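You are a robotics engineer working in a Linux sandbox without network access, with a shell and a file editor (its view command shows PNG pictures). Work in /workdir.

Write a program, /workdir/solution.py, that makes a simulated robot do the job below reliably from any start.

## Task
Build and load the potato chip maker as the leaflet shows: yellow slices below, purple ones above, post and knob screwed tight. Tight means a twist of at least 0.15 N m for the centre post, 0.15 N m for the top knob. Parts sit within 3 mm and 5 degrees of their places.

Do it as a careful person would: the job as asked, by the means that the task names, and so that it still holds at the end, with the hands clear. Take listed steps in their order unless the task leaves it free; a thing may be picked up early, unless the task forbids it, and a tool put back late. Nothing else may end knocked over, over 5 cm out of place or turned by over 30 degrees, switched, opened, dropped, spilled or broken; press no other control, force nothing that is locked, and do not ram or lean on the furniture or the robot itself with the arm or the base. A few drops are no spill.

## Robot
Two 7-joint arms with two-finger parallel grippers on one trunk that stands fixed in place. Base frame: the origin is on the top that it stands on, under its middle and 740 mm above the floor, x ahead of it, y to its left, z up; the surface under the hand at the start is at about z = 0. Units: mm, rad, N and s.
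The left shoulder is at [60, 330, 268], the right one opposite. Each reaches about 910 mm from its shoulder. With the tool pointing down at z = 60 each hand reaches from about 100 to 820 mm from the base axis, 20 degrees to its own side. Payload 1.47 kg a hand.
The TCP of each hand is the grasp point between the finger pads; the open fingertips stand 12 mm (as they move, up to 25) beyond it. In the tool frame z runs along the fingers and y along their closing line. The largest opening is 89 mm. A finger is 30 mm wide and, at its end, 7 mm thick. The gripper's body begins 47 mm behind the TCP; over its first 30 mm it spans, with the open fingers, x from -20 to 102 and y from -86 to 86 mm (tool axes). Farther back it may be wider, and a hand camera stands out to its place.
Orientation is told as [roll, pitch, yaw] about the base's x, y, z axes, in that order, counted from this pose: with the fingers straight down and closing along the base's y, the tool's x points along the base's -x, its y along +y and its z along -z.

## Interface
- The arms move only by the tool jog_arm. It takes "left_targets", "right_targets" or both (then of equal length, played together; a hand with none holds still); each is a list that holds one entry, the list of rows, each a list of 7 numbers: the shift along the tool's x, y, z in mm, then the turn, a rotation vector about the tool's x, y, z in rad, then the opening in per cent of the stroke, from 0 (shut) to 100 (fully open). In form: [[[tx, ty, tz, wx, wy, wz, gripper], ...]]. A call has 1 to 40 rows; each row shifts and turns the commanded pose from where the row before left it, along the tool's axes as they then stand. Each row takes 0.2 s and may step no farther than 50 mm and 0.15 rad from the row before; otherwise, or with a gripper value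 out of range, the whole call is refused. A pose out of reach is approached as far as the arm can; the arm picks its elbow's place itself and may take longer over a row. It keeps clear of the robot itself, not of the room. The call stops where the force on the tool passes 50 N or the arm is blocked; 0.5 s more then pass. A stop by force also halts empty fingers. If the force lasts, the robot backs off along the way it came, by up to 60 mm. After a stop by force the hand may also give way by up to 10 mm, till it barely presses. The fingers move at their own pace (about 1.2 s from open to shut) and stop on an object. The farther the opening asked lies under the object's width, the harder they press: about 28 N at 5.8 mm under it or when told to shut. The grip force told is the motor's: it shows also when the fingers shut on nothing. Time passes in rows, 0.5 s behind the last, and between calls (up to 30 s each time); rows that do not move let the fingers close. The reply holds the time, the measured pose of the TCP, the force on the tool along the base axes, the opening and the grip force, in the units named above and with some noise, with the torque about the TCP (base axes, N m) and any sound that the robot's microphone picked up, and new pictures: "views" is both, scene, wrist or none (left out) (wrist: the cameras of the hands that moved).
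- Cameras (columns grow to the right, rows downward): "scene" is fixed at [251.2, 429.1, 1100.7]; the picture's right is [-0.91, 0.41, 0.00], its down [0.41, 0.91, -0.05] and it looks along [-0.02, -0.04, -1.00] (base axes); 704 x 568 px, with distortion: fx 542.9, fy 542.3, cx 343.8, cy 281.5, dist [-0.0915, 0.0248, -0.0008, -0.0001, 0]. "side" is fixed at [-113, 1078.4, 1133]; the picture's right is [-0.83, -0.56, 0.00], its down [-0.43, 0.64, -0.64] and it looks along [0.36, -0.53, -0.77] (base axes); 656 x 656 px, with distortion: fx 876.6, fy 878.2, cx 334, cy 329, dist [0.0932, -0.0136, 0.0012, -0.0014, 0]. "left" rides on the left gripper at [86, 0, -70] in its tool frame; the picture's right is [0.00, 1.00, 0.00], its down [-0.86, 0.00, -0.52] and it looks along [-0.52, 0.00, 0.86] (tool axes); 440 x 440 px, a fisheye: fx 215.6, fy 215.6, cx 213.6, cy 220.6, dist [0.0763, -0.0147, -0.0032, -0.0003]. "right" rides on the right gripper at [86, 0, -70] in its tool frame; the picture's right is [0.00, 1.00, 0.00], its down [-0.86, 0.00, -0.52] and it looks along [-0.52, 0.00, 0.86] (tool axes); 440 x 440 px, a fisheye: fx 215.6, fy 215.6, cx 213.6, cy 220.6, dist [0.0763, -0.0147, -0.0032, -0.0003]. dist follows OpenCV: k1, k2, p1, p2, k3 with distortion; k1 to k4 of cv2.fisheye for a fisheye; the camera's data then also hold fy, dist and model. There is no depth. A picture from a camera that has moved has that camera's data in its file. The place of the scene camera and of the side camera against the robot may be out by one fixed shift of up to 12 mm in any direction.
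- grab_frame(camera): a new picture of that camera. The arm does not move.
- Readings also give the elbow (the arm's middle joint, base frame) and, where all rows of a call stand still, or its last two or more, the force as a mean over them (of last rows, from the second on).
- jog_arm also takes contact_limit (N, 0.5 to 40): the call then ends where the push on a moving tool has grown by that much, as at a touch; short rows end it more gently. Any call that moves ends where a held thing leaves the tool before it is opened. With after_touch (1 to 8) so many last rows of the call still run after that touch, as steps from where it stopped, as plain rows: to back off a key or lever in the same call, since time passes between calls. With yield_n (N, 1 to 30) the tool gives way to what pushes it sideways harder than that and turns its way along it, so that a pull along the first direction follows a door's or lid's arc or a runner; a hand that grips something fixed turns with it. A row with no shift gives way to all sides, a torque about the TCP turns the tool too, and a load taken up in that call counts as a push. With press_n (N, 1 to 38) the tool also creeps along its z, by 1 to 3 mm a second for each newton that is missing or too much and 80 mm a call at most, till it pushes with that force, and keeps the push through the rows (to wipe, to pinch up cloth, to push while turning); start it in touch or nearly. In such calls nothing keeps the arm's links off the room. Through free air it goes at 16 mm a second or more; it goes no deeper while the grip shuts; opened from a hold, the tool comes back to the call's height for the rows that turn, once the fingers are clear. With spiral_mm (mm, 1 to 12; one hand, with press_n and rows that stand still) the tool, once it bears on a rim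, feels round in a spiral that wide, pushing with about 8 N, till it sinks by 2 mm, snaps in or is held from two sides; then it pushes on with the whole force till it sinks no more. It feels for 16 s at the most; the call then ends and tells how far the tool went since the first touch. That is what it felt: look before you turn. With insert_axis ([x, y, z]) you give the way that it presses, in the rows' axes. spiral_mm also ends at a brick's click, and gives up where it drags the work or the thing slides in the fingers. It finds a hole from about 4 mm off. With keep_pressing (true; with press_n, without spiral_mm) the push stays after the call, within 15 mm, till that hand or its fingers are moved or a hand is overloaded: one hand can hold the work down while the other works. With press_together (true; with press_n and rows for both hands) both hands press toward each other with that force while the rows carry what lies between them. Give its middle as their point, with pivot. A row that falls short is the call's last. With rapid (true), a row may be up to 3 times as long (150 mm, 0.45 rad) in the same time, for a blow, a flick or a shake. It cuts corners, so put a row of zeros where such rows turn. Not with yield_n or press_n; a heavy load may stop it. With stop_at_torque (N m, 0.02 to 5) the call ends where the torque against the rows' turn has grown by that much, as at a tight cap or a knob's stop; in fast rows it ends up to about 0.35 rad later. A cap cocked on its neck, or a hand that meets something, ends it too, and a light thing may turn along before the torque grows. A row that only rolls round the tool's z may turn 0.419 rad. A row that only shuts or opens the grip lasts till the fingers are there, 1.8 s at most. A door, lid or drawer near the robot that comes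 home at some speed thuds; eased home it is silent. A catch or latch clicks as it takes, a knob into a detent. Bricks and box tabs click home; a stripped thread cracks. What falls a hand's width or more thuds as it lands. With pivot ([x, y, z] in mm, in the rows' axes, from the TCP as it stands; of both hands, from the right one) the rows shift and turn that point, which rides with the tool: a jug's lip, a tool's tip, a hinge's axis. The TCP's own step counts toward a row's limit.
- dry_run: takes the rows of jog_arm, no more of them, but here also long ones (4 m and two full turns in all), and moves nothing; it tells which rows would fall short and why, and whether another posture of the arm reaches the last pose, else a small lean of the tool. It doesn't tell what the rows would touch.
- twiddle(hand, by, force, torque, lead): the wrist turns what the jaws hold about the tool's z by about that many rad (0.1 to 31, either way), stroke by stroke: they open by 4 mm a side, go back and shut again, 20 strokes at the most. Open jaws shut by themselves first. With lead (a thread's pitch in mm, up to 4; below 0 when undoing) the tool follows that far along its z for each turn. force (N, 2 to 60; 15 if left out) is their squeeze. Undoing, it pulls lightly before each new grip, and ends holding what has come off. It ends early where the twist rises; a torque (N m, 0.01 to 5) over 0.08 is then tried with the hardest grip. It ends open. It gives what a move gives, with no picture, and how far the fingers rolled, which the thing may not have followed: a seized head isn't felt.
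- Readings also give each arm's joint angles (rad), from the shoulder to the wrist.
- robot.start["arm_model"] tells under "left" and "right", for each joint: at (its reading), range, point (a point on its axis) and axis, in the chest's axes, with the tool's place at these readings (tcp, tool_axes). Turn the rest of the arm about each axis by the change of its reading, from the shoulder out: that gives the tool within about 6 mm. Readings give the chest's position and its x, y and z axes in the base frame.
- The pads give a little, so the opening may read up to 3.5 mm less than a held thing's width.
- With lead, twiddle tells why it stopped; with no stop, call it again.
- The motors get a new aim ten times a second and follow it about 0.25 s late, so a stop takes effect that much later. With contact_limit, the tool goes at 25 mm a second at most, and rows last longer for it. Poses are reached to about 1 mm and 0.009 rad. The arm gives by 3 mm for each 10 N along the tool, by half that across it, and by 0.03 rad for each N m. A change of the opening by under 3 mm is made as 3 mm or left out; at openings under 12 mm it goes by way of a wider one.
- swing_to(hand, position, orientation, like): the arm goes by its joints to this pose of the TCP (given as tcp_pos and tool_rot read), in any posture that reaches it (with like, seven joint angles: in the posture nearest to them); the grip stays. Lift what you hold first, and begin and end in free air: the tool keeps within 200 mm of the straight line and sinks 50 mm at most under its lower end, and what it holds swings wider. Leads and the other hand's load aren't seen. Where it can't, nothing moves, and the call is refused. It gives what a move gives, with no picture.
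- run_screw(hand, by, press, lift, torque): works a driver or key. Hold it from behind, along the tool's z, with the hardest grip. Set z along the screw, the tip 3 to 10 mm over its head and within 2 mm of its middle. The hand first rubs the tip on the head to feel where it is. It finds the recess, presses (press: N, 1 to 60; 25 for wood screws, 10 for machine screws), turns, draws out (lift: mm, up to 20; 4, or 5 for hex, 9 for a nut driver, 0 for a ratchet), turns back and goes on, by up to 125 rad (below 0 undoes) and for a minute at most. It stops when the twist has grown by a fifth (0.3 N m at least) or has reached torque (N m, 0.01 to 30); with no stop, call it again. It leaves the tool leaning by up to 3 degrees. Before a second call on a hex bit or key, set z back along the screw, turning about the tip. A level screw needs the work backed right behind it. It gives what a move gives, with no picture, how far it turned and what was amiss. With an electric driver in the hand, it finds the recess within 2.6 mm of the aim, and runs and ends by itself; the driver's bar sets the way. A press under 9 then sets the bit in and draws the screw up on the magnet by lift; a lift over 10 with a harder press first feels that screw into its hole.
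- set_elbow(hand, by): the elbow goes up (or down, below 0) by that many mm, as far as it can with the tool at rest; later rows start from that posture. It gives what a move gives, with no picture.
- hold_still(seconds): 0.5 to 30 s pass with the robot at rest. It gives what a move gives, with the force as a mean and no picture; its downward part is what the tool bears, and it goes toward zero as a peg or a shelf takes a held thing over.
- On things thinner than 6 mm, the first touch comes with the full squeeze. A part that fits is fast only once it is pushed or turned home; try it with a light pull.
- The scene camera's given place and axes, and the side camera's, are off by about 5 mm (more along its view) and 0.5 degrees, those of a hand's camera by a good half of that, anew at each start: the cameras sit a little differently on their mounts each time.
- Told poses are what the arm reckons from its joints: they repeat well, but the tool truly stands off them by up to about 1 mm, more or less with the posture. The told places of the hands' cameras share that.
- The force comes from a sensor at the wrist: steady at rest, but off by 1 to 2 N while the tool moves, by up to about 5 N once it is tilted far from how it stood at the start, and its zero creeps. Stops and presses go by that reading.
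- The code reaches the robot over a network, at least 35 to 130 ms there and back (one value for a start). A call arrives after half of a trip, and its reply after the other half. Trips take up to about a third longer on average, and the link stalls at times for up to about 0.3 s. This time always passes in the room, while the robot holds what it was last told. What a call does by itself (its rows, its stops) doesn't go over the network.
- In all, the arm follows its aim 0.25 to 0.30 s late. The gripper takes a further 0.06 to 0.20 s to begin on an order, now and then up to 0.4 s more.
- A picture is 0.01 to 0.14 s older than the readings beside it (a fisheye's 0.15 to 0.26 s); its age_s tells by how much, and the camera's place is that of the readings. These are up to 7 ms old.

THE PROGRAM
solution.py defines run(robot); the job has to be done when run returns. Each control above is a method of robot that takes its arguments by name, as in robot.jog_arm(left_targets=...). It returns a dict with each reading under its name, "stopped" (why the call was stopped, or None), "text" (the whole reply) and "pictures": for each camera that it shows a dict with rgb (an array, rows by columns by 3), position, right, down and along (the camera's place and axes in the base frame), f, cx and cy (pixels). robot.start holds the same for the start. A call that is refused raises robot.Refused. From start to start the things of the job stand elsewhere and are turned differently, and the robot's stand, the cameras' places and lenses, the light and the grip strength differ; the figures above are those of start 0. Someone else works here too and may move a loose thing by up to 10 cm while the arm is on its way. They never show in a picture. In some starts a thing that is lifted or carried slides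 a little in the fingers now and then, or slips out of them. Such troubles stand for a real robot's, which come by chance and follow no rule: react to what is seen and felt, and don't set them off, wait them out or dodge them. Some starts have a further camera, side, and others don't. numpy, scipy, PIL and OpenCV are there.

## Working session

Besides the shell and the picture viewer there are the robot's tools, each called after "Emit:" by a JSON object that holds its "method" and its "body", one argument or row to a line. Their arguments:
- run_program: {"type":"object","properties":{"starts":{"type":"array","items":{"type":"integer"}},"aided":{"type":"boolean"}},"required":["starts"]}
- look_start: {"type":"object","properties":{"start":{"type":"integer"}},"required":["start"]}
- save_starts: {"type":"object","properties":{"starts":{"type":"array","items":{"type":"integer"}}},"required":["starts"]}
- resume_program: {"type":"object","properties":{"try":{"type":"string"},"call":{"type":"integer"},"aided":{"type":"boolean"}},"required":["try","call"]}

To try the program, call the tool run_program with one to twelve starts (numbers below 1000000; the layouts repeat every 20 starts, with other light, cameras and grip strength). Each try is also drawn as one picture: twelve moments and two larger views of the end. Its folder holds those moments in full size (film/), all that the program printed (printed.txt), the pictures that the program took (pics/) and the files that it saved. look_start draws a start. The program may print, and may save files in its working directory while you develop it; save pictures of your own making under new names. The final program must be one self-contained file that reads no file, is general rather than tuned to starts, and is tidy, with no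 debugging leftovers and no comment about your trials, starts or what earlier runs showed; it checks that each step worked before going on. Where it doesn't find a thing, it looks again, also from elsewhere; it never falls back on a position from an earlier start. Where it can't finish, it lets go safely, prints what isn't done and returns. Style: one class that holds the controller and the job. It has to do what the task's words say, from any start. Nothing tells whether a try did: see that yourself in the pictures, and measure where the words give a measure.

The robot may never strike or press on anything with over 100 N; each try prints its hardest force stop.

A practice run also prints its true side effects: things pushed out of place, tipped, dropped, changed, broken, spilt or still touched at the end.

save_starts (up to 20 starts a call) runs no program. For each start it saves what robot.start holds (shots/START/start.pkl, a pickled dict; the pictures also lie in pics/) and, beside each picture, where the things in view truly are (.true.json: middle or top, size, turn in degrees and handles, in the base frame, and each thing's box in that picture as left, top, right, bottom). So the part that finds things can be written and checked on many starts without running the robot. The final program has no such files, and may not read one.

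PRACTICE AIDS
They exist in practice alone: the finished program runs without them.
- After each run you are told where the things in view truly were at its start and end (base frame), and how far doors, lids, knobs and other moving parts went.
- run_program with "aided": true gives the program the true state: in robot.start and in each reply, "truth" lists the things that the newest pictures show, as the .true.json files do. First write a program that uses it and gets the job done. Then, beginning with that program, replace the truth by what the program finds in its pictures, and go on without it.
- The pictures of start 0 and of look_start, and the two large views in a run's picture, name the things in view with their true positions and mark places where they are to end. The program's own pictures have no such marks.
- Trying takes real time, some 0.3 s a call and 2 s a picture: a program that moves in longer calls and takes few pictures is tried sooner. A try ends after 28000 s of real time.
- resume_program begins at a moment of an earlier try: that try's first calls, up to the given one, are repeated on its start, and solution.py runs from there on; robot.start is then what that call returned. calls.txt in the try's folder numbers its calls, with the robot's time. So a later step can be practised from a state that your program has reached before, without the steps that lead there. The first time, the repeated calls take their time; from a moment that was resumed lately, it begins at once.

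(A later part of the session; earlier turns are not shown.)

```bash
cd /workdir && sed -n 1200,1760p solution.py
```

```text
    def take_slice(self, colour):
        """Takes the next slice from the rack, or strikes it off the stock if it is not in its slot."""
        hand, rack = "left", self.place("rack")
        k = max((k for k in self.stock if self.stock[k] == colour), key=lambda k: compose(rack, RACK_SLOTS[k])[0][0])
        pose = compose(rack, RACK_SLOTS[k])
        _, index = self.easiest(grasps(colour, pose), (hand,))
        aside = compose(pose, upright([0, 50 * np.sign(pose[1][0, 1]), 35]))
        self.opening[hand] = SLICE_GRIP.opening
        self.go(hand, grasps(colour, aside)[index])
        view = self.look(hand)
        if not self.confirm([view], "rack"):
            raise RuntimeError("the rack was moved")
        pose = compose(self.known["rack"], RACK_SLOTS[k])
        seen = fit([view], slotted_outline(colour), pose, [2, 1, 0.3, 0.01, 0, 0.02], (6, 4, 3, 2))
        del self.stock[k]
        if seen.match > 0.3:
            pose = at_height(seen.pose[0], RACK_SLICE_Z), pose[1]
            self.grab(hand, colour, pose, grasps(colour, pose)[index])

    def put_back(self):
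        """Lowers the held thing where it was picked up, and lets go once it rests."""
        if self.held:
            hand, origin = self.held.hand, self.held.origin
            poses = [self.carrying(origin)] + [(origin[0], tool_axes(yaw)) for yaw in ALL_ROUND]
            pose = poses[self.easiest(poses, (hand,), lambda _: [0] + [6] * len(ALL_ROUND))[1]]
            self.go(hand, raised(pose, 80))
            self.lower(hand, raised(pose, -3), 4, 3.0)
            self.let_go()

    # ------------------------------------------------------------ fetching what has fallen

    def standing(self):
        """The bodies of the slices in their slots, and of the post and knob where they are known to stand."""
        things = [(colour, compose(self.place("rack"), RACK_SLOTS[k])) for k, colour in self.stock.items()]
        things += [(COLOURS[tier], self.slot(tier, k)) for tier in (0, 1) for k in self.filled[tier]]
        things += [(kind, self.on_axis(SEAT_Z[kind])) for kind in self.gaps]
        things += [(kind, self.known[kind]) for kind in THREAD if kind in self.known and kind not in self.lost]
        return [apply(pose, body) for kind, pose in things for body in SOLIDS[kind][1]]

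    def clutter(self):
        """Points on all that is known to stand on the worktop."""
        points = self.standing() + [apply(self.on_axis(0), circle(DISH_RIM * UP, DISH_R - 1, 200)[0])]
        if "rack" in self.known:
            points.append(apply(self.known["rack"], sheet(*RACK_HALF, RACK_H)))
        for tier in range(len(self.rings)):
            points += [apply(self.slot(tier, k), sheet(26, 5, SLOT_H - PLATE_H - SLICE_R)) for k in range(6)]
            points += [apply(self.on_axis(RING_Z[tier]), circle(UP, radius, 150)[0]) for radius in range(76, 15, -6)]
        return np.vstack(points)

    def rests(self, kind, pose):
        """Whether there is something for a thing to rest on, as there is not for one printed on the leaflet."""
        lowest = min(apply(pose, SOLIDS[kind][1][0]), key=lambda point: point[2])
        on_rack = "rack" in self.known and all(np.abs(apply(invert(self.known["rack"]), lowest))[:2] - 20 < RACK_HALF)
        on_dish = flat(lowest - self.on_axis(0)[0]) < DISH_R + 20
        spare_ring = HUB_H * (kind == "post")
        return lowest[2] > -9 and (lowest[2] < 9 + spare_ring or on_rack or on_dish)

    def find_stray(self, kind, first_sight=True):
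        """Looks from all sides, first where it went missing, for a thing in any pose."""
        dish = self.on_axis(0)[0]
        first, places = self.lost.get(kind, dish), [np.array([300.0, y, 0]) for y in dish[1] + LOOKOUTS]
        nearest = np.clip(first, places[0] - [40, 0, 0], places[-1] + [100, 0, 0])
        for near in [nearest, *sorted(places, key=lambda at: flat(at - first))]:
            poses = [(at_height(near, TRAVEL_Z), tool_axes(yaw + 0.2 * self.tries)) for yaw in ALL_ROUND]
            hand, index = self.easiest(poses, extra=lambda one: flat(near - SHOULDER[one]) / 300 + (one in self.parked))
            self.opening[hand] = STROKE
            views = []
            for pose in (poses[(index + turn) % 12] for turn in (-3, 0, 3)):
                if np.isfinite(self.strain(hand, [pose])[0]):
                    self.go(hand, pose)
                    views.append(self.look(hand))
            for view, body in itertools.product(views, self.standing()):
                paint(view, view.free, swollen(body, 2.0), 0)
            if kind == "ring":
                seats = [self.on_axis(z)[0] for z in RING_Z[:len(self.rings)]]
                fits = [one for z in (3, 18, 40, RING_Z[1]) for one in find_rings(views, near + z * UP, 190, 0.15)
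                        if all(np.linalg.norm(one.pose[0] - seat) > 15 for seat in seats)]
                fits = sorted(best_first(fits, 0.4, 0.6), key=lambda one: flat(one.pose[0] - first))
            else:
                fits = find_fallen(views, kind, near, 190)
            fits = [one for one in fits if kind == "ring" or self.rests(kind, one.pose)]
            if fits:
                self.lost[kind] = fits[0].pose[0]
                if first_sight and flat(fits[0].pose[0] - near) > 100:
                    return self.find_stray(kind, first_sight=False)
                return fits[0].pose, views
        raise RuntimeError(f"the {name_of(kind)} is nowhere to be seen")

    def slide_clear(self, colour, middle):
        """Slides a lying slice under a leaning fingertip to where the fingers can point straight down at it."""
        def ground(way):
            return max(clutter[np.linalg.norm((clutter - middle - way)[:, :2], axis=1) < 15, 2], default=0.0)

        def level(way):
            spots = [*np.linspace(0 * way, way, 12), *(way + 20 * heading(ALL_ROUND))]
            return 150 < (middle + way)[0] < 450 and np.ptp([ground(spot) for spot in spots]) < 1

        clutter, corner = self.clutter(), np.array([FINGER_HALF - 3, 0, 0])
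        ways = [way for length in (40, 70, 100, 150, 200) for way in length * heading(ALL_ROUND) if level(way)]
        ends = [(middle + way + 20 * UP, tool_axes(np.pi)) for way in ways]
        hand, index = self.easiest(ends, extra=lambda _: [flat(way) / 100 for way in ways])
        way, tools = ways[index], []
        for yaw, lean in itertools.product(ALL_ROUND, (-0.45, -0.3, -0.15, 0.15, 0.3, 0.45)):
            tools.append(compose((middle, tool_axes(yaw, lean)), upright(np.sign(lean) * corner - tip_length(0) * UP)))
        blocked = [any(in_the_way((tool[0] + part * way + 3 * UP, tool[1]), 0, clutter) for part in (0, 0.5, 1))
                   for tool in tools]
        arrival = self.strain(hand, [(position + way, axes) for position, axes in tools])
        tool = tools[self.easiest(tools, (hand,), lambda _: np.where(blocked, np.inf, arrival))[1]]
        self.opening[hand] = 0.0
        self.go(hand, raised(tool, 30))
        self.settle(hand, raised(tool, 12))
        if self.feel(hand, raised(tool, -6), 2, 1.0) > 14:
            raise RuntimeError("the fingers met something on their way to the slice")
        here = self.tool(hand)
        self.jog(hand, [[0] * 6] * 4 + self.steps(hand, (here[0] + way, here[1]), 5.0), press_n=2)
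        self.lost[colour] = middle + way
        self.rise(hand, 30)

    def pick_up(self, kind, pose, views):
        """Picks up a fallen thing: a slice by its faces or else its rim, a post or knob if possible by its foot."""
        def cost(thing, tool, width):
            above, beside = (in_the_way(raised(tool, by), max(width + 6, 22), clutter) for by in (30, 2))
            edge_on = width == 2 * SLICE_R and abs(unit(apply(tool, CAMERA) - thing[0]) @ thing[1][:, 1]) < 0.3
            awkward = 2 * (thing[1][:, 2] @ tool[1][:, 0] > 0.3) + 5 * edge_on
            repeats = sum(np.interp(tool[1][:, 0] @ axes[:, 0], [0, 0.97, 1], [0, 2, 6])
                          for position, axes in self.spent if flat(position - tool[0]) < 30)
            return np.inf if above else 2 * np.sqrt(beside) + width / 10 + awkward + repeats

        def detours(one):
            blocking = np.array([blocks_top(kind, compose(invert(tool), thing)) for thing, tool, _ in options])
            relay = kind in THREAD and not self.reaches_thread(OTHER[one], kind)
            return (one in self.parked) + blocking * flat(self.clearings[0] - SHOULDER[one]) / 70 + 4 * relay

        clutter = self.clutter()
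        ground = max(clutter[np.linalg.norm(clutter - pose[0], axis=1) < 7, 2], default=0.0)
        pose = raised(pose, max(ground + SLICE_T / 2 - pose[0][2], 0))
        options = fallen_grasps(kind, pose)
        costs = np.array([cost(*option) for option in options])
        try:
            hand, index = self.easiest([tool for _, tool, _ in options], extra=lambda one: costs + detours(one))
        except RuntimeError:
            if kind in COLOURS and abs(pose[1][2, 1]) > 0.8:
                self.slide_clear(kind, pose[0])
            raise
        thing, tool, width = options[index]
        self.spent.append(tool)
        self.opening[hand] = max(width + 6, 22)
        self.go(hand, raised(tool, 45))
        seen = fit([*views, self.look(hand)], solid_outline(kind), thing, [3, 3, 3, 0, 0, 0])
        thing, tool = seen.pose, (tool[0] + seen.pose[0] - thing[0], tool[1])
        if width == SLICE_T:
            self.grab(hand, kind, thing, tool)
        else:
            self.settle(hand, raised(tool, 35))
            if kind in COLOURS:
                thing = self.pinch_rim(hand, kind, thing, tool)
            else:
                self.touch_down(hand, kind, tool)
                self.set_fingers(hand, 0.0)
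            self.take_hold(hand, kind, thing, width)
            self.rise(hand, 45)
            view, tool = self.look(hand), self.tool(hand)
            self.held.pose = compose(invert(tool), right_way_round([view], kind, compose(tool, self.held.pose)))
            self.inspect_hold(view)
        self.spent.clear()

    def touch_down(self, hand, kind, tool):
        """Lowers the open fingers round a lying thing until they touch what it lies on."""
        if self.feel(hand, raised(tool, 8), 3) < 2:
            self.settle(hand, raised(tool, 8))
        left = self.feel(hand, raised(tool, -5), 3, 1.0)
        if left > max(7, 6 + self.tries):
            raise RuntimeError(f"the fingers met something on their way round the {name_of(kind)}")

    def pinch_rim(self, hand, colour, pose, tool):
        """Lifts a slice a little by its rim, lightly since a firm squeeze there breaks it; gives its pose."""
        for opening in 2 * SLICE_R - np.array([0.7, 0.9, 0.9, 0.9, 1.3]):
            self.touch_down(hand, colour, tool)
            self.rise(hand, tip_length(opening) - tip_length(self.width(hand)) + 0.3)
            self.set_fingers(hand, opening)
            lift = 8 + self.feel(hand, raised(self.tool(hand), 8), 5)
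            view = self.look(hand)
            lying, lifted = (fit([view], solid_outline(colour), raised(pose, by), [1, 1, 1, 0.05, 0, 0], (4, 3, 2))
                             for by in (0, lift))
            if lifted.match > lying.match + 0.1:
                return lifted.pose
            self.set_fingers(hand, 2 * SLICE_R + 6)
            if lying.match < 0.4:
                break
        raise RuntimeError("the fingers missed the slice's rim")

    def set_aside(self, hand):
        """Puts the held part down in the clear, where a hand can take it: by its foot if it lies, else by its top."""
        held, lies = self.held, blocks_top(self.held.kind, self.held.pose)
        rest = (np.array([-POST_H / 2, 0, POST_R]), turned([0, np.pi / 2, 0])) if lies else upright([0, 0, 0])
        clear = np.linalg.norm((self.clutter() - held.origin[0])[:, :2], axis=1).min() > POST_H
        places = self.clearings + [at_height(held.origin[0], 0)] * int(clear)
        poses = [compose(upright(place, yaw), rest) for place in places for yaw in ALL_ROUND]
        later = [fallen_grasps(held.kind, pose)[0][1] if lies else grasps(held.kind, pose)[0] for pose in poses]
        costs = self.strain(hand, later) + 3 * (np.arange(len(poses)) // len(ALL_ROUND))
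        held.origin = poses[self.easiest([self.carrying(pose) for pose in poses], (held.hand,), lambda _: costs)[1]]
        self.lost[held.kind] = held.origin[0]
        self.put_back()

    def reaches_thread(self, hand, kind):
        return np.isfinite(self.strain(hand, grasps(kind, self.on_axis(SEAT_Z[kind]), (0,)))).sum() > 3

    def hand_over(self):
        """Passes a thing that is held sideways or upside down to the other hand, which takes it by its top."""
        giver, kind, top = self.held.hand, self.held.kind, self.held.pose[1][:, 2]
        if top[2] < -0.6:
            return
        taker, lean = OTHER[giver], np.arctan2(top[0], -top[2]) / 2
        axes = tool_axes(bearing(SHOULDER[taker] - SHOULDER[giver]) + np.pi * (lean > 0), lean)
        if flat(self.tool(giver)[0] - MEETING) > 400:
            self.go(giver, HOME[giver])
        self.go(giver, (MEETING - axes @ self.held.pose[0], axes))
        self.inspect_hold(self.look(giver))
        thing = compose(self.tool(giver), self.held.pose)
        if kind in COLOURS:  # the closing fingers are to push it into the other hand rather than out of it
            thing = thing[0] - 2 * axes[:, 2], thing[1]
        options = [backed(grasp, 10 * (kind == "knob")) for grasp in grasps(kind, thing, (0,))]
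        grasp = options[self.easiest(options, (taker,), lambda _: [4 * axes[2, 0] for _, axes in options])[1]]
        self.unpark(taker)
        self.set_fingers(taker, GRIPS[kind].opening)
        self.swing(taker, backed(grasp, GRIPS[kind].hover + 25))
        self.settle(taker, backed(grasp, 30))
        self.feel(taker, grasp, 3)
        if np.linalg.norm(self.tool(taker)[0] - grasp[0]) > 4:
            raise RuntimeError(f"the fingers met something on their way round the {name_of(kind)}")
        self.set_fingers(taker, 0.0)
        self.take_hold(taker, kind, thing, GRIPS[kind].width)
        self.set_fingers(giver, self.width(giver) + 16)
        self.move(giver, backed(self.tool(giver), 80), 20.0)

    def fetch(self, kind, goal):
        """Gets hold of a part by its top, wherever it stands or lies."""
        if not self.held and kind in self.lost:
            pose, views = self.find_stray(kind)
            if kind == "ring" or slant(pose[1][:, 2]) < 0.6:
                self.known[kind] = pose if kind == "ring" else upright(pose[0])
                del self.lost[kind]
            else:
                self.pick_up(kind, pose, views)
        if not self.held:
            self.take(kind, goal)
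        elif blocks_top(kind, self.held.pose):
            self.set_aside(self.held.hand)
            raise RuntimeError(f"the {kind} had to be laid aside for a better grip")
        else:
            self.hand_over()
            if kind in THREAD and not self.reaches_thread(self.held.hand, kind):
< truncated lines 253-266 >
...nob":
            self.see_ring(view)
        elif not self.confirm([view], "dish"):
            raise RuntimeError("the dish was moved")
        return yaws[index]

    def touch_tip(self, tip, yaws):
        """Feels for a stud's tip with the held part's foot, beside its bore; gives the tool's height there."""
        held, yaw = self.held, self.hover(tip, yaws)
        beside = compose(self.carrying(self.on_axis(tip, yaw)), upright([0, 8, 0]))
        self.move(held.hand, raised(beside, 20))
        slid = self.lower(held.hand, raised(beside, -8), 4, 1.5) - 8
        height = self.tool(held.hand)[0][2]
        self.rise(held.hand, 15)
        if slid < -6:
            raise RuntimeError(f"the stud is not felt under the {held.kind}")
        if abs(slid) > 2.5:
            held.pose = compose(invert(beside), raised(compose(beside, held.pose), -slid))
        return height

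    def slip_on(self, tier, yaws, depth, beyond=3):
        """Lowers the held part over a tier's stud, and lets go once it is felt to have sunk by about that depth."""
        hand, tip = self.held.hand, RING_Z[tier] + STUD_H
        height = self.touch_tip(tip, yaws) - depth
        for nudge in NUDGES:
            yaw = self.hover(tip, yaws)
            position, axes = self.carrying(compose(self.on_axis(tip, yaw), upright(nudge)))
            seat = at_height(position - KNOB_AIM * (self.held.kind == "knob") * axes[:, 0], height), axes
            self.settle(hand, raised(seat, depth + 3))
            left = self.lower(hand, raised(seat, -beyond), 4, max(depth / 12, 1)) - beyond
            if left < np.clip(depth / 4, 1, 2.5):
                self.let_go()
                return yaw
            self.rise(hand, max(depth - left, 0) + 10)
        raise RuntimeError(f"the {self.held.kind} does not go onto its stud")

    def put_ring(self, tier):
        """Puts a ring on its stud; the upper one with its slots above those of the lower one."""
        if len(self.rings) == tier:
            yaw = self.rings[0] + KNOB_DRAG if tier else bearing(self.on_axis(0)[0] - SHOULDER["left"]) + SIXTH / 2
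            self.fetch("ring", self.on_axis(RING_Z[tier], yaw))
            self.rings.append(self.slip_on(tier, yaw + np.arange(6) * SIXTH, STUD_H))
        self.survey_ring(tier)
        if tier and abs(self.skew() - KNOB_DRAG) > 0.035 and self.tries < 4:
            self.known["ring"] = self.on_axis(RING_Z[1], self.rings.pop())
            raise RuntimeError("the upper ring has turned on its stud")

    def slot_grasps(self, tier, k):
        return grasps(COLOURS[tier], self.slot(tier, k), SLICE_GRIP.leans[:5])

    def reach_slot(self, hand, tier, k):
        """Goes above a ring's slot and looks; gives the view and the grasp of a slice in that slot."""
        index = self.easiest(self.slot_grasps(tier, k), (hand,))[1]
        self.go(hand, raised(self.slot_grasps(tier, k)[index], 50))
        view = self.look(hand)
        self.see_ring(view)
        return view, self.slot_grasps(tier, k)[index]

    def put_slice(self, tier):
        """Stands the held slice in an empty slot, on the side of its arm if that goes."""
        hand = self.held.hand
        empty = sorted(set(range(6)) - self.filled[tier], key=lambda k: flat(self.slot(tier, k)[0] - SHOULDER[hand]))
        empty = [k for k in empty if np.isfinite(self.strain(hand, self.slot_grasps(tier, k)).min())]
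        if not empty:  # a slice is round, so its free side may count as the top for the other hand
            self.held.pose = compose(self.held.pose, (np.zeros(3), DOWN))
            raise RuntimeError(f"the {hand} hand does not reach an empty slot")
        k = empty[self.tries // 2 % len(empty)]
        view, grasp = self.reach_slot(hand, tier, k)
        tool = self.tool(hand)
        middle = held_middle(view, tool, apply(tool, self.held.pose[0]), COLOURS[tier])
        seat = self.slot(tier, k)[0] - grasp[1] @ apply(invert(tool), middle), grasp[1]
        self.settle(hand, raised(seat, 17))
        left = self.lower(hand, seat, 3, 2.0)
        if left > min(6 + self.tries, 10):
            raise RuntimeError("the slice did not go into its slot")
        self.let_go()
        self.filled[tier].add(k)

    def pinch(self, hand, grasp):
        """Goes straight to a slice that leans in its slot, pinches it upright, and comes back the same way."""
        start = self.tool(hand)
        self.opening[hand] = SLICE_GRIP.opening
        try:
            self.settle(hand, (grasp[0] + 22 * unit(start[0] - grasp[0]), grasp[1]))
            if self.feel(hand, grasp, 3) < 3:
                self.settle(hand, grasp)
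                self.set_fingers(hand, 0.0)
                self.set_fingers(hand, SLICE_GRIP.opening)
        finally:
            self.move(hand, start, 15.0)

    def straighten(self, tier, k):
        self.opening["left"] = SLICE_GRIP.opening
        self.pinch("left", raised(self.reach_slot("left", tier, k)[1], 4))

    def straighten_covered(self, hand, slot):
        """From beside the rings: looks at the yellow slice in a slot, and pinches it as long as it leans."""
        for pinches in range(5):
            aside, lean = covered_lean(self.look(hand), slot)
            if abs(lean) < 0.08:
                return
            if pinches < 4:
                self.pinch(hand, compose(slot, compose(upright([0, aside - FLOP * np.sign(lean), 0]), SIDE_GRASP)))
        print("Not done: standing a yellow slice upright that has tipped under the upper ring.")

    def check_covered(self):
        """Sees to each yellow slice that a hand gets to, for the work above may have tipped it."""
        for hand in sorted(HANDS, key=lambda one: one in self.parked):
            for k in sorted(self.unchecked):
                grasp = compose(self.slot(0, k), SIDE_GRASP)
                if np.isfinite(self.strain(hand, [grasp, backed(grasp, 70)])).all():
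                    self.unchecked.remove(k)
                    self.opening[hand] = 30.0
                    self.go(hand, backed(grasp, 70))
                    self.straighten_covered(hand, self.slot(0, k))

    def load(self, tier):
        """Sees to it that an upright slice of its colour stands in each slot of a ring."""
        colour, leaning = COLOURS[tier], []
        if not self.held:
            leaning = self.survey_ring(tier)
        if not self.held and len(self.filled[tier]) < 6:
            self.survey_rack()
        while empty := 6 - len(self.filled[tier]):
            stocked = list(self.stock.values()).count(colour)
            if self.held:
                self.hand_over()
                self.put_slice(tier)
                if empty == 1:
                    leaning = self.survey_full(tier)
            elif stocked >= empty or stocked and self.tries in (3, 5, 7):  # the others may hem a fallen one in
                self.take_slice(colour)
            else:
                self.pick_up(colour, *self.find_stray(colour))
        for _ in range(3):
            for k in leaning:
                self.straighten(tier, k)
            leaning = leaning and self.survey_full(tier)

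    def survey_full(self, tier):
        leaning = self.survey_ring(tier)
        if len(self.filled[tier]) < 6:
            raise RuntimeError(f"a {COLOURS[tier]} slice is not in its slot")
        return leaning

    def see_on_thread(self, hand, kind):
        """From above: where the foot of the post or knob is on the dish's axis."""
        view = self.look(hand)
        if not self.confirm([view], "dish"):
            raise RuntimeError("the dish was moved")
        seen = best(fit([view], solid_outline(kind), self.on_axis(SEAT_Z[kind] + gap), [0.3, 0.3, 3, 0.005, 0.005, 0])
                    for gap in (0, THREAD[kind]))
        if seen.match < 0.5:
            if seen.match < 0.15 + 0.2 * self.tries and self.gaps[kind] == THREAD[kind]:
                del self.gaps[kind]
                self.lost[kind] = seen.pose[0]
            raise RuntimeError(f"the {kind} is not on its thread")
        return seen.pose[0]

    def straddle(self, hand, kind, yaw):
        """Puts the open fingers round the post or knob; gives its foot, seen close up from two sides."""
        def grasp(foot, turn):
            return raised(grasps(kind, upright(foot, turn))[0], 3)

        self.opening[hand] = GRIPS[kind].opening
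        self.go(hand, grasp(self.on_axis(SEAT_Z[kind] + GRIPS[kind].hover + 6)[0], yaw - np.pi / 2))
        foot = at_height(self.see_on_thread(hand, kind), SEAT_Z[kind] + self.gaps[kind])
        if self.feel(hand, grasp(foot, yaw - np.pi / 2), 5) > 2.5:
            raise RuntimeError(f"the fingers met something on their way round the {kind}")
        for turn in (yaw - np.pi / 2, yaw):
            self.move(hand, grasp(foot, turn))
            seen = fit([self.look(hand)], solid_outline(kind), upright(foot, turn), [2, 2, 2, 0, 0, 0])
            across = heading(turn + np.pi / 2)
            foot = foot + across * (across @ (seen.pose[0] - foot))
        return foot

    def run_down(self, hand, kind):
        """Turns the gripped post or knob by one stroke, slowly near its seat; tells whether it has come to that."""
        # Pressing keeps the dish from turning along; giving way keeps it from rocking, which would tip the slices.
        near = self.gaps[kind] < PITCH[kind] * 0.75
        rolls, give = ([0.055] * 36, {}) if near else ([np.pi / 20] * 20, {"yield_n": 2})
        stopped = self.jog(hand, np.outer([0] * 4 + rolls, ROLL), press_n=9, stop_at_torque=SEATED, **give)
        return "torque" in (stopped or "")

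    def tighten(self, hand, kind, zero):
        """Turns the seated post or knob on in short steps until it is firm; gives the most twist that lasted."""
        twist = 0.0
        self.jog(hand, np.zeros((4, 6)), press_n=9)
        for _ in range(7):
            self.jog(hand, [ROLL * 0.09 / PITCH[kind]], press_n=9)
            twist = max(twist, self.twist(hand) - zero)
            if twist >= FIRM:
                break
        return twist

    def screw_on(self, kind):
        """Sets the post or knob on its thread, and turns it until it is firm or the fingers get it no tighter."""
        if kind not in self.gaps:
            self.fetch(kind, self.on_axis(SEAT_Z[kind]))
            if kind == "post":
                self.slip_on(0, ALL_ROUND, STUD_H - HUB_H - THREAD[kind])
            else:  # held until it takes the thread, the knob would jerk the dish and tip the slices
                self.slip_on(1, ALL_ROUND, 2.3, beyond=0)
            self.gaps[kind] = THREAD[kind]
        hand, _ = self.easiest(grasps(kind, self.on_axis(SEAT_Z[kind]), (0,)))
        yaw = bearing(self.on_axis(0)[0] - SHOULDER[hand]) - np.pi / 2
        middle, seated, twists = self.straddle(hand, kind, yaw), False, []
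        for _ in range(24):
            self.settle(hand, grasps(kind, upright(at_height(middle, SEAT_Z[kind] + self.gaps[kind]), yaw))[0])
            zero = self.twist(hand)
            self.set_fingers(hand, 0.0)
            if not self.holds(hand, GRIPS[kind].width):
                raise RuntimeError(f"the fingers missed the {kind}")
            before = self.tool(hand)
            twists = [*twists, self.tighten(hand, kind, zero)] if seated else []
            seated = twists[-1] > TIGHT / 2 if twists else self.run_down(hand, kind)
            rolled = wrap(turn_between(before[1], self.tool(hand)[1])[2] - 2) + 2
            middle = (apply(before, PADS) + apply(self.tool(hand), PADS)) / 2
            self.gaps[kind] = max(self.gaps[kind] - PITCH[kind] * rolled / (2 * np.pi), 0.0)
            self.set_fingers(hand, GRIPS[kind].opening)
            if len(twists) == 3 or max(twists, default=0) >= FIRM:
                break
            self.jog(hand, [[0, 0, -8, 0, 0, 0]] + [ROLL * -rolled / 8] * 8)
        self.rise(hand, GRIPS[kind].hover)
        self.gaps[kind] = max(self.see_on_thread(hand, kind)[2] - SEAT_Z[kind], 0.0)
        if max(twists, default=0) < TIGHT or self.gaps[kind] > 2.6:
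            raise RuntimeError(f"the {kind} is not tight on its seat")
        print(f"The {kind} is tight at {max(twists):.2f} N m.")

    # ------------------------------------------------------------ the whole job

    def back_off(self):
        """After a setback: frees the fingers that carry nothing, and draws the hands back."""
        for hand in HANDS:
            tool, carries = self.tool(hand), self.held and self.held.hand == hand
            if not carries and self.opening[hand] < self.width(hand) - 1:
                self.set_fingers(hand, self.width(hand) + 8)
            if tool[0][2] < TRAVEL_Z - 5:
                self.rise(hand, 50)
            elif not carries and slant(-tool[1][:, 2]) > 0.5 and np.linalg.norm(tool[0] - MEETING) < 80:
                self.move(hand, backed(tool, 80), 20.0)
            elif len(self.barred[hand]) > 1 and hand not in self.parked:
                self.travel(hand, HOME[hand])

    def attempt(self, step, *arguments):
        """Tries a step until it works or keeps failing without progress; tells whether it worked."""
        self.failures.clear()
        while True:
            try:
                step(*arguments)
                return True
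            except (RuntimeError, self.robot.Refused) as trouble:
                print(f"Setback: {trouble}.")
                with suppress(RuntimeError, self.robot.Refused):
                    self.back_off()
                self.failures[sum(map(len, self.filled))] += 1
                if self.tries > 8:
                    return False

    def plan(self):
        return [("calibrating the left camera", self.calibrate, "left"),
                ("calibrating the right camera", self.calibrate, "right"),
                ("putting the lower ring on", self.put_ring, 0),
                ("loading the yellow slices", self.load, 0),
                ("screwing the centre post tight", self.screw_on, "post"),
                ("checking the yellow slices", self.load, 0),
                ("putting the upper ring on", self.put_ring, 1),
                ("screwing the top knob tight", self.screw_on, "knob"),
                ("checking the covered slices", self.check_covered),
                ("loading the purple slices", self.load, 1)]

    def run(self):
        """Does the steps in their order; ends with empty hands clear of the work, whatever happens."""
        steps = self.plan()
        try:
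            while steps and self.attempt(*steps[0][1:]):
                steps.pop(0)
        finally:
            self.attempt(self.put_back)
            for hand in HANDS:
                self.attempt(self.park, hand)
            if steps:
                print(f"Not done: {', '.join(name for name, *_ in steps)}.")
            elif abs(self.skew()) > np.radians(5):
                print("Not done: lining up the rings' slots, for the knob has taken the upper ring along.")


def run(robot):
    ChipMaker(robot).run()
```

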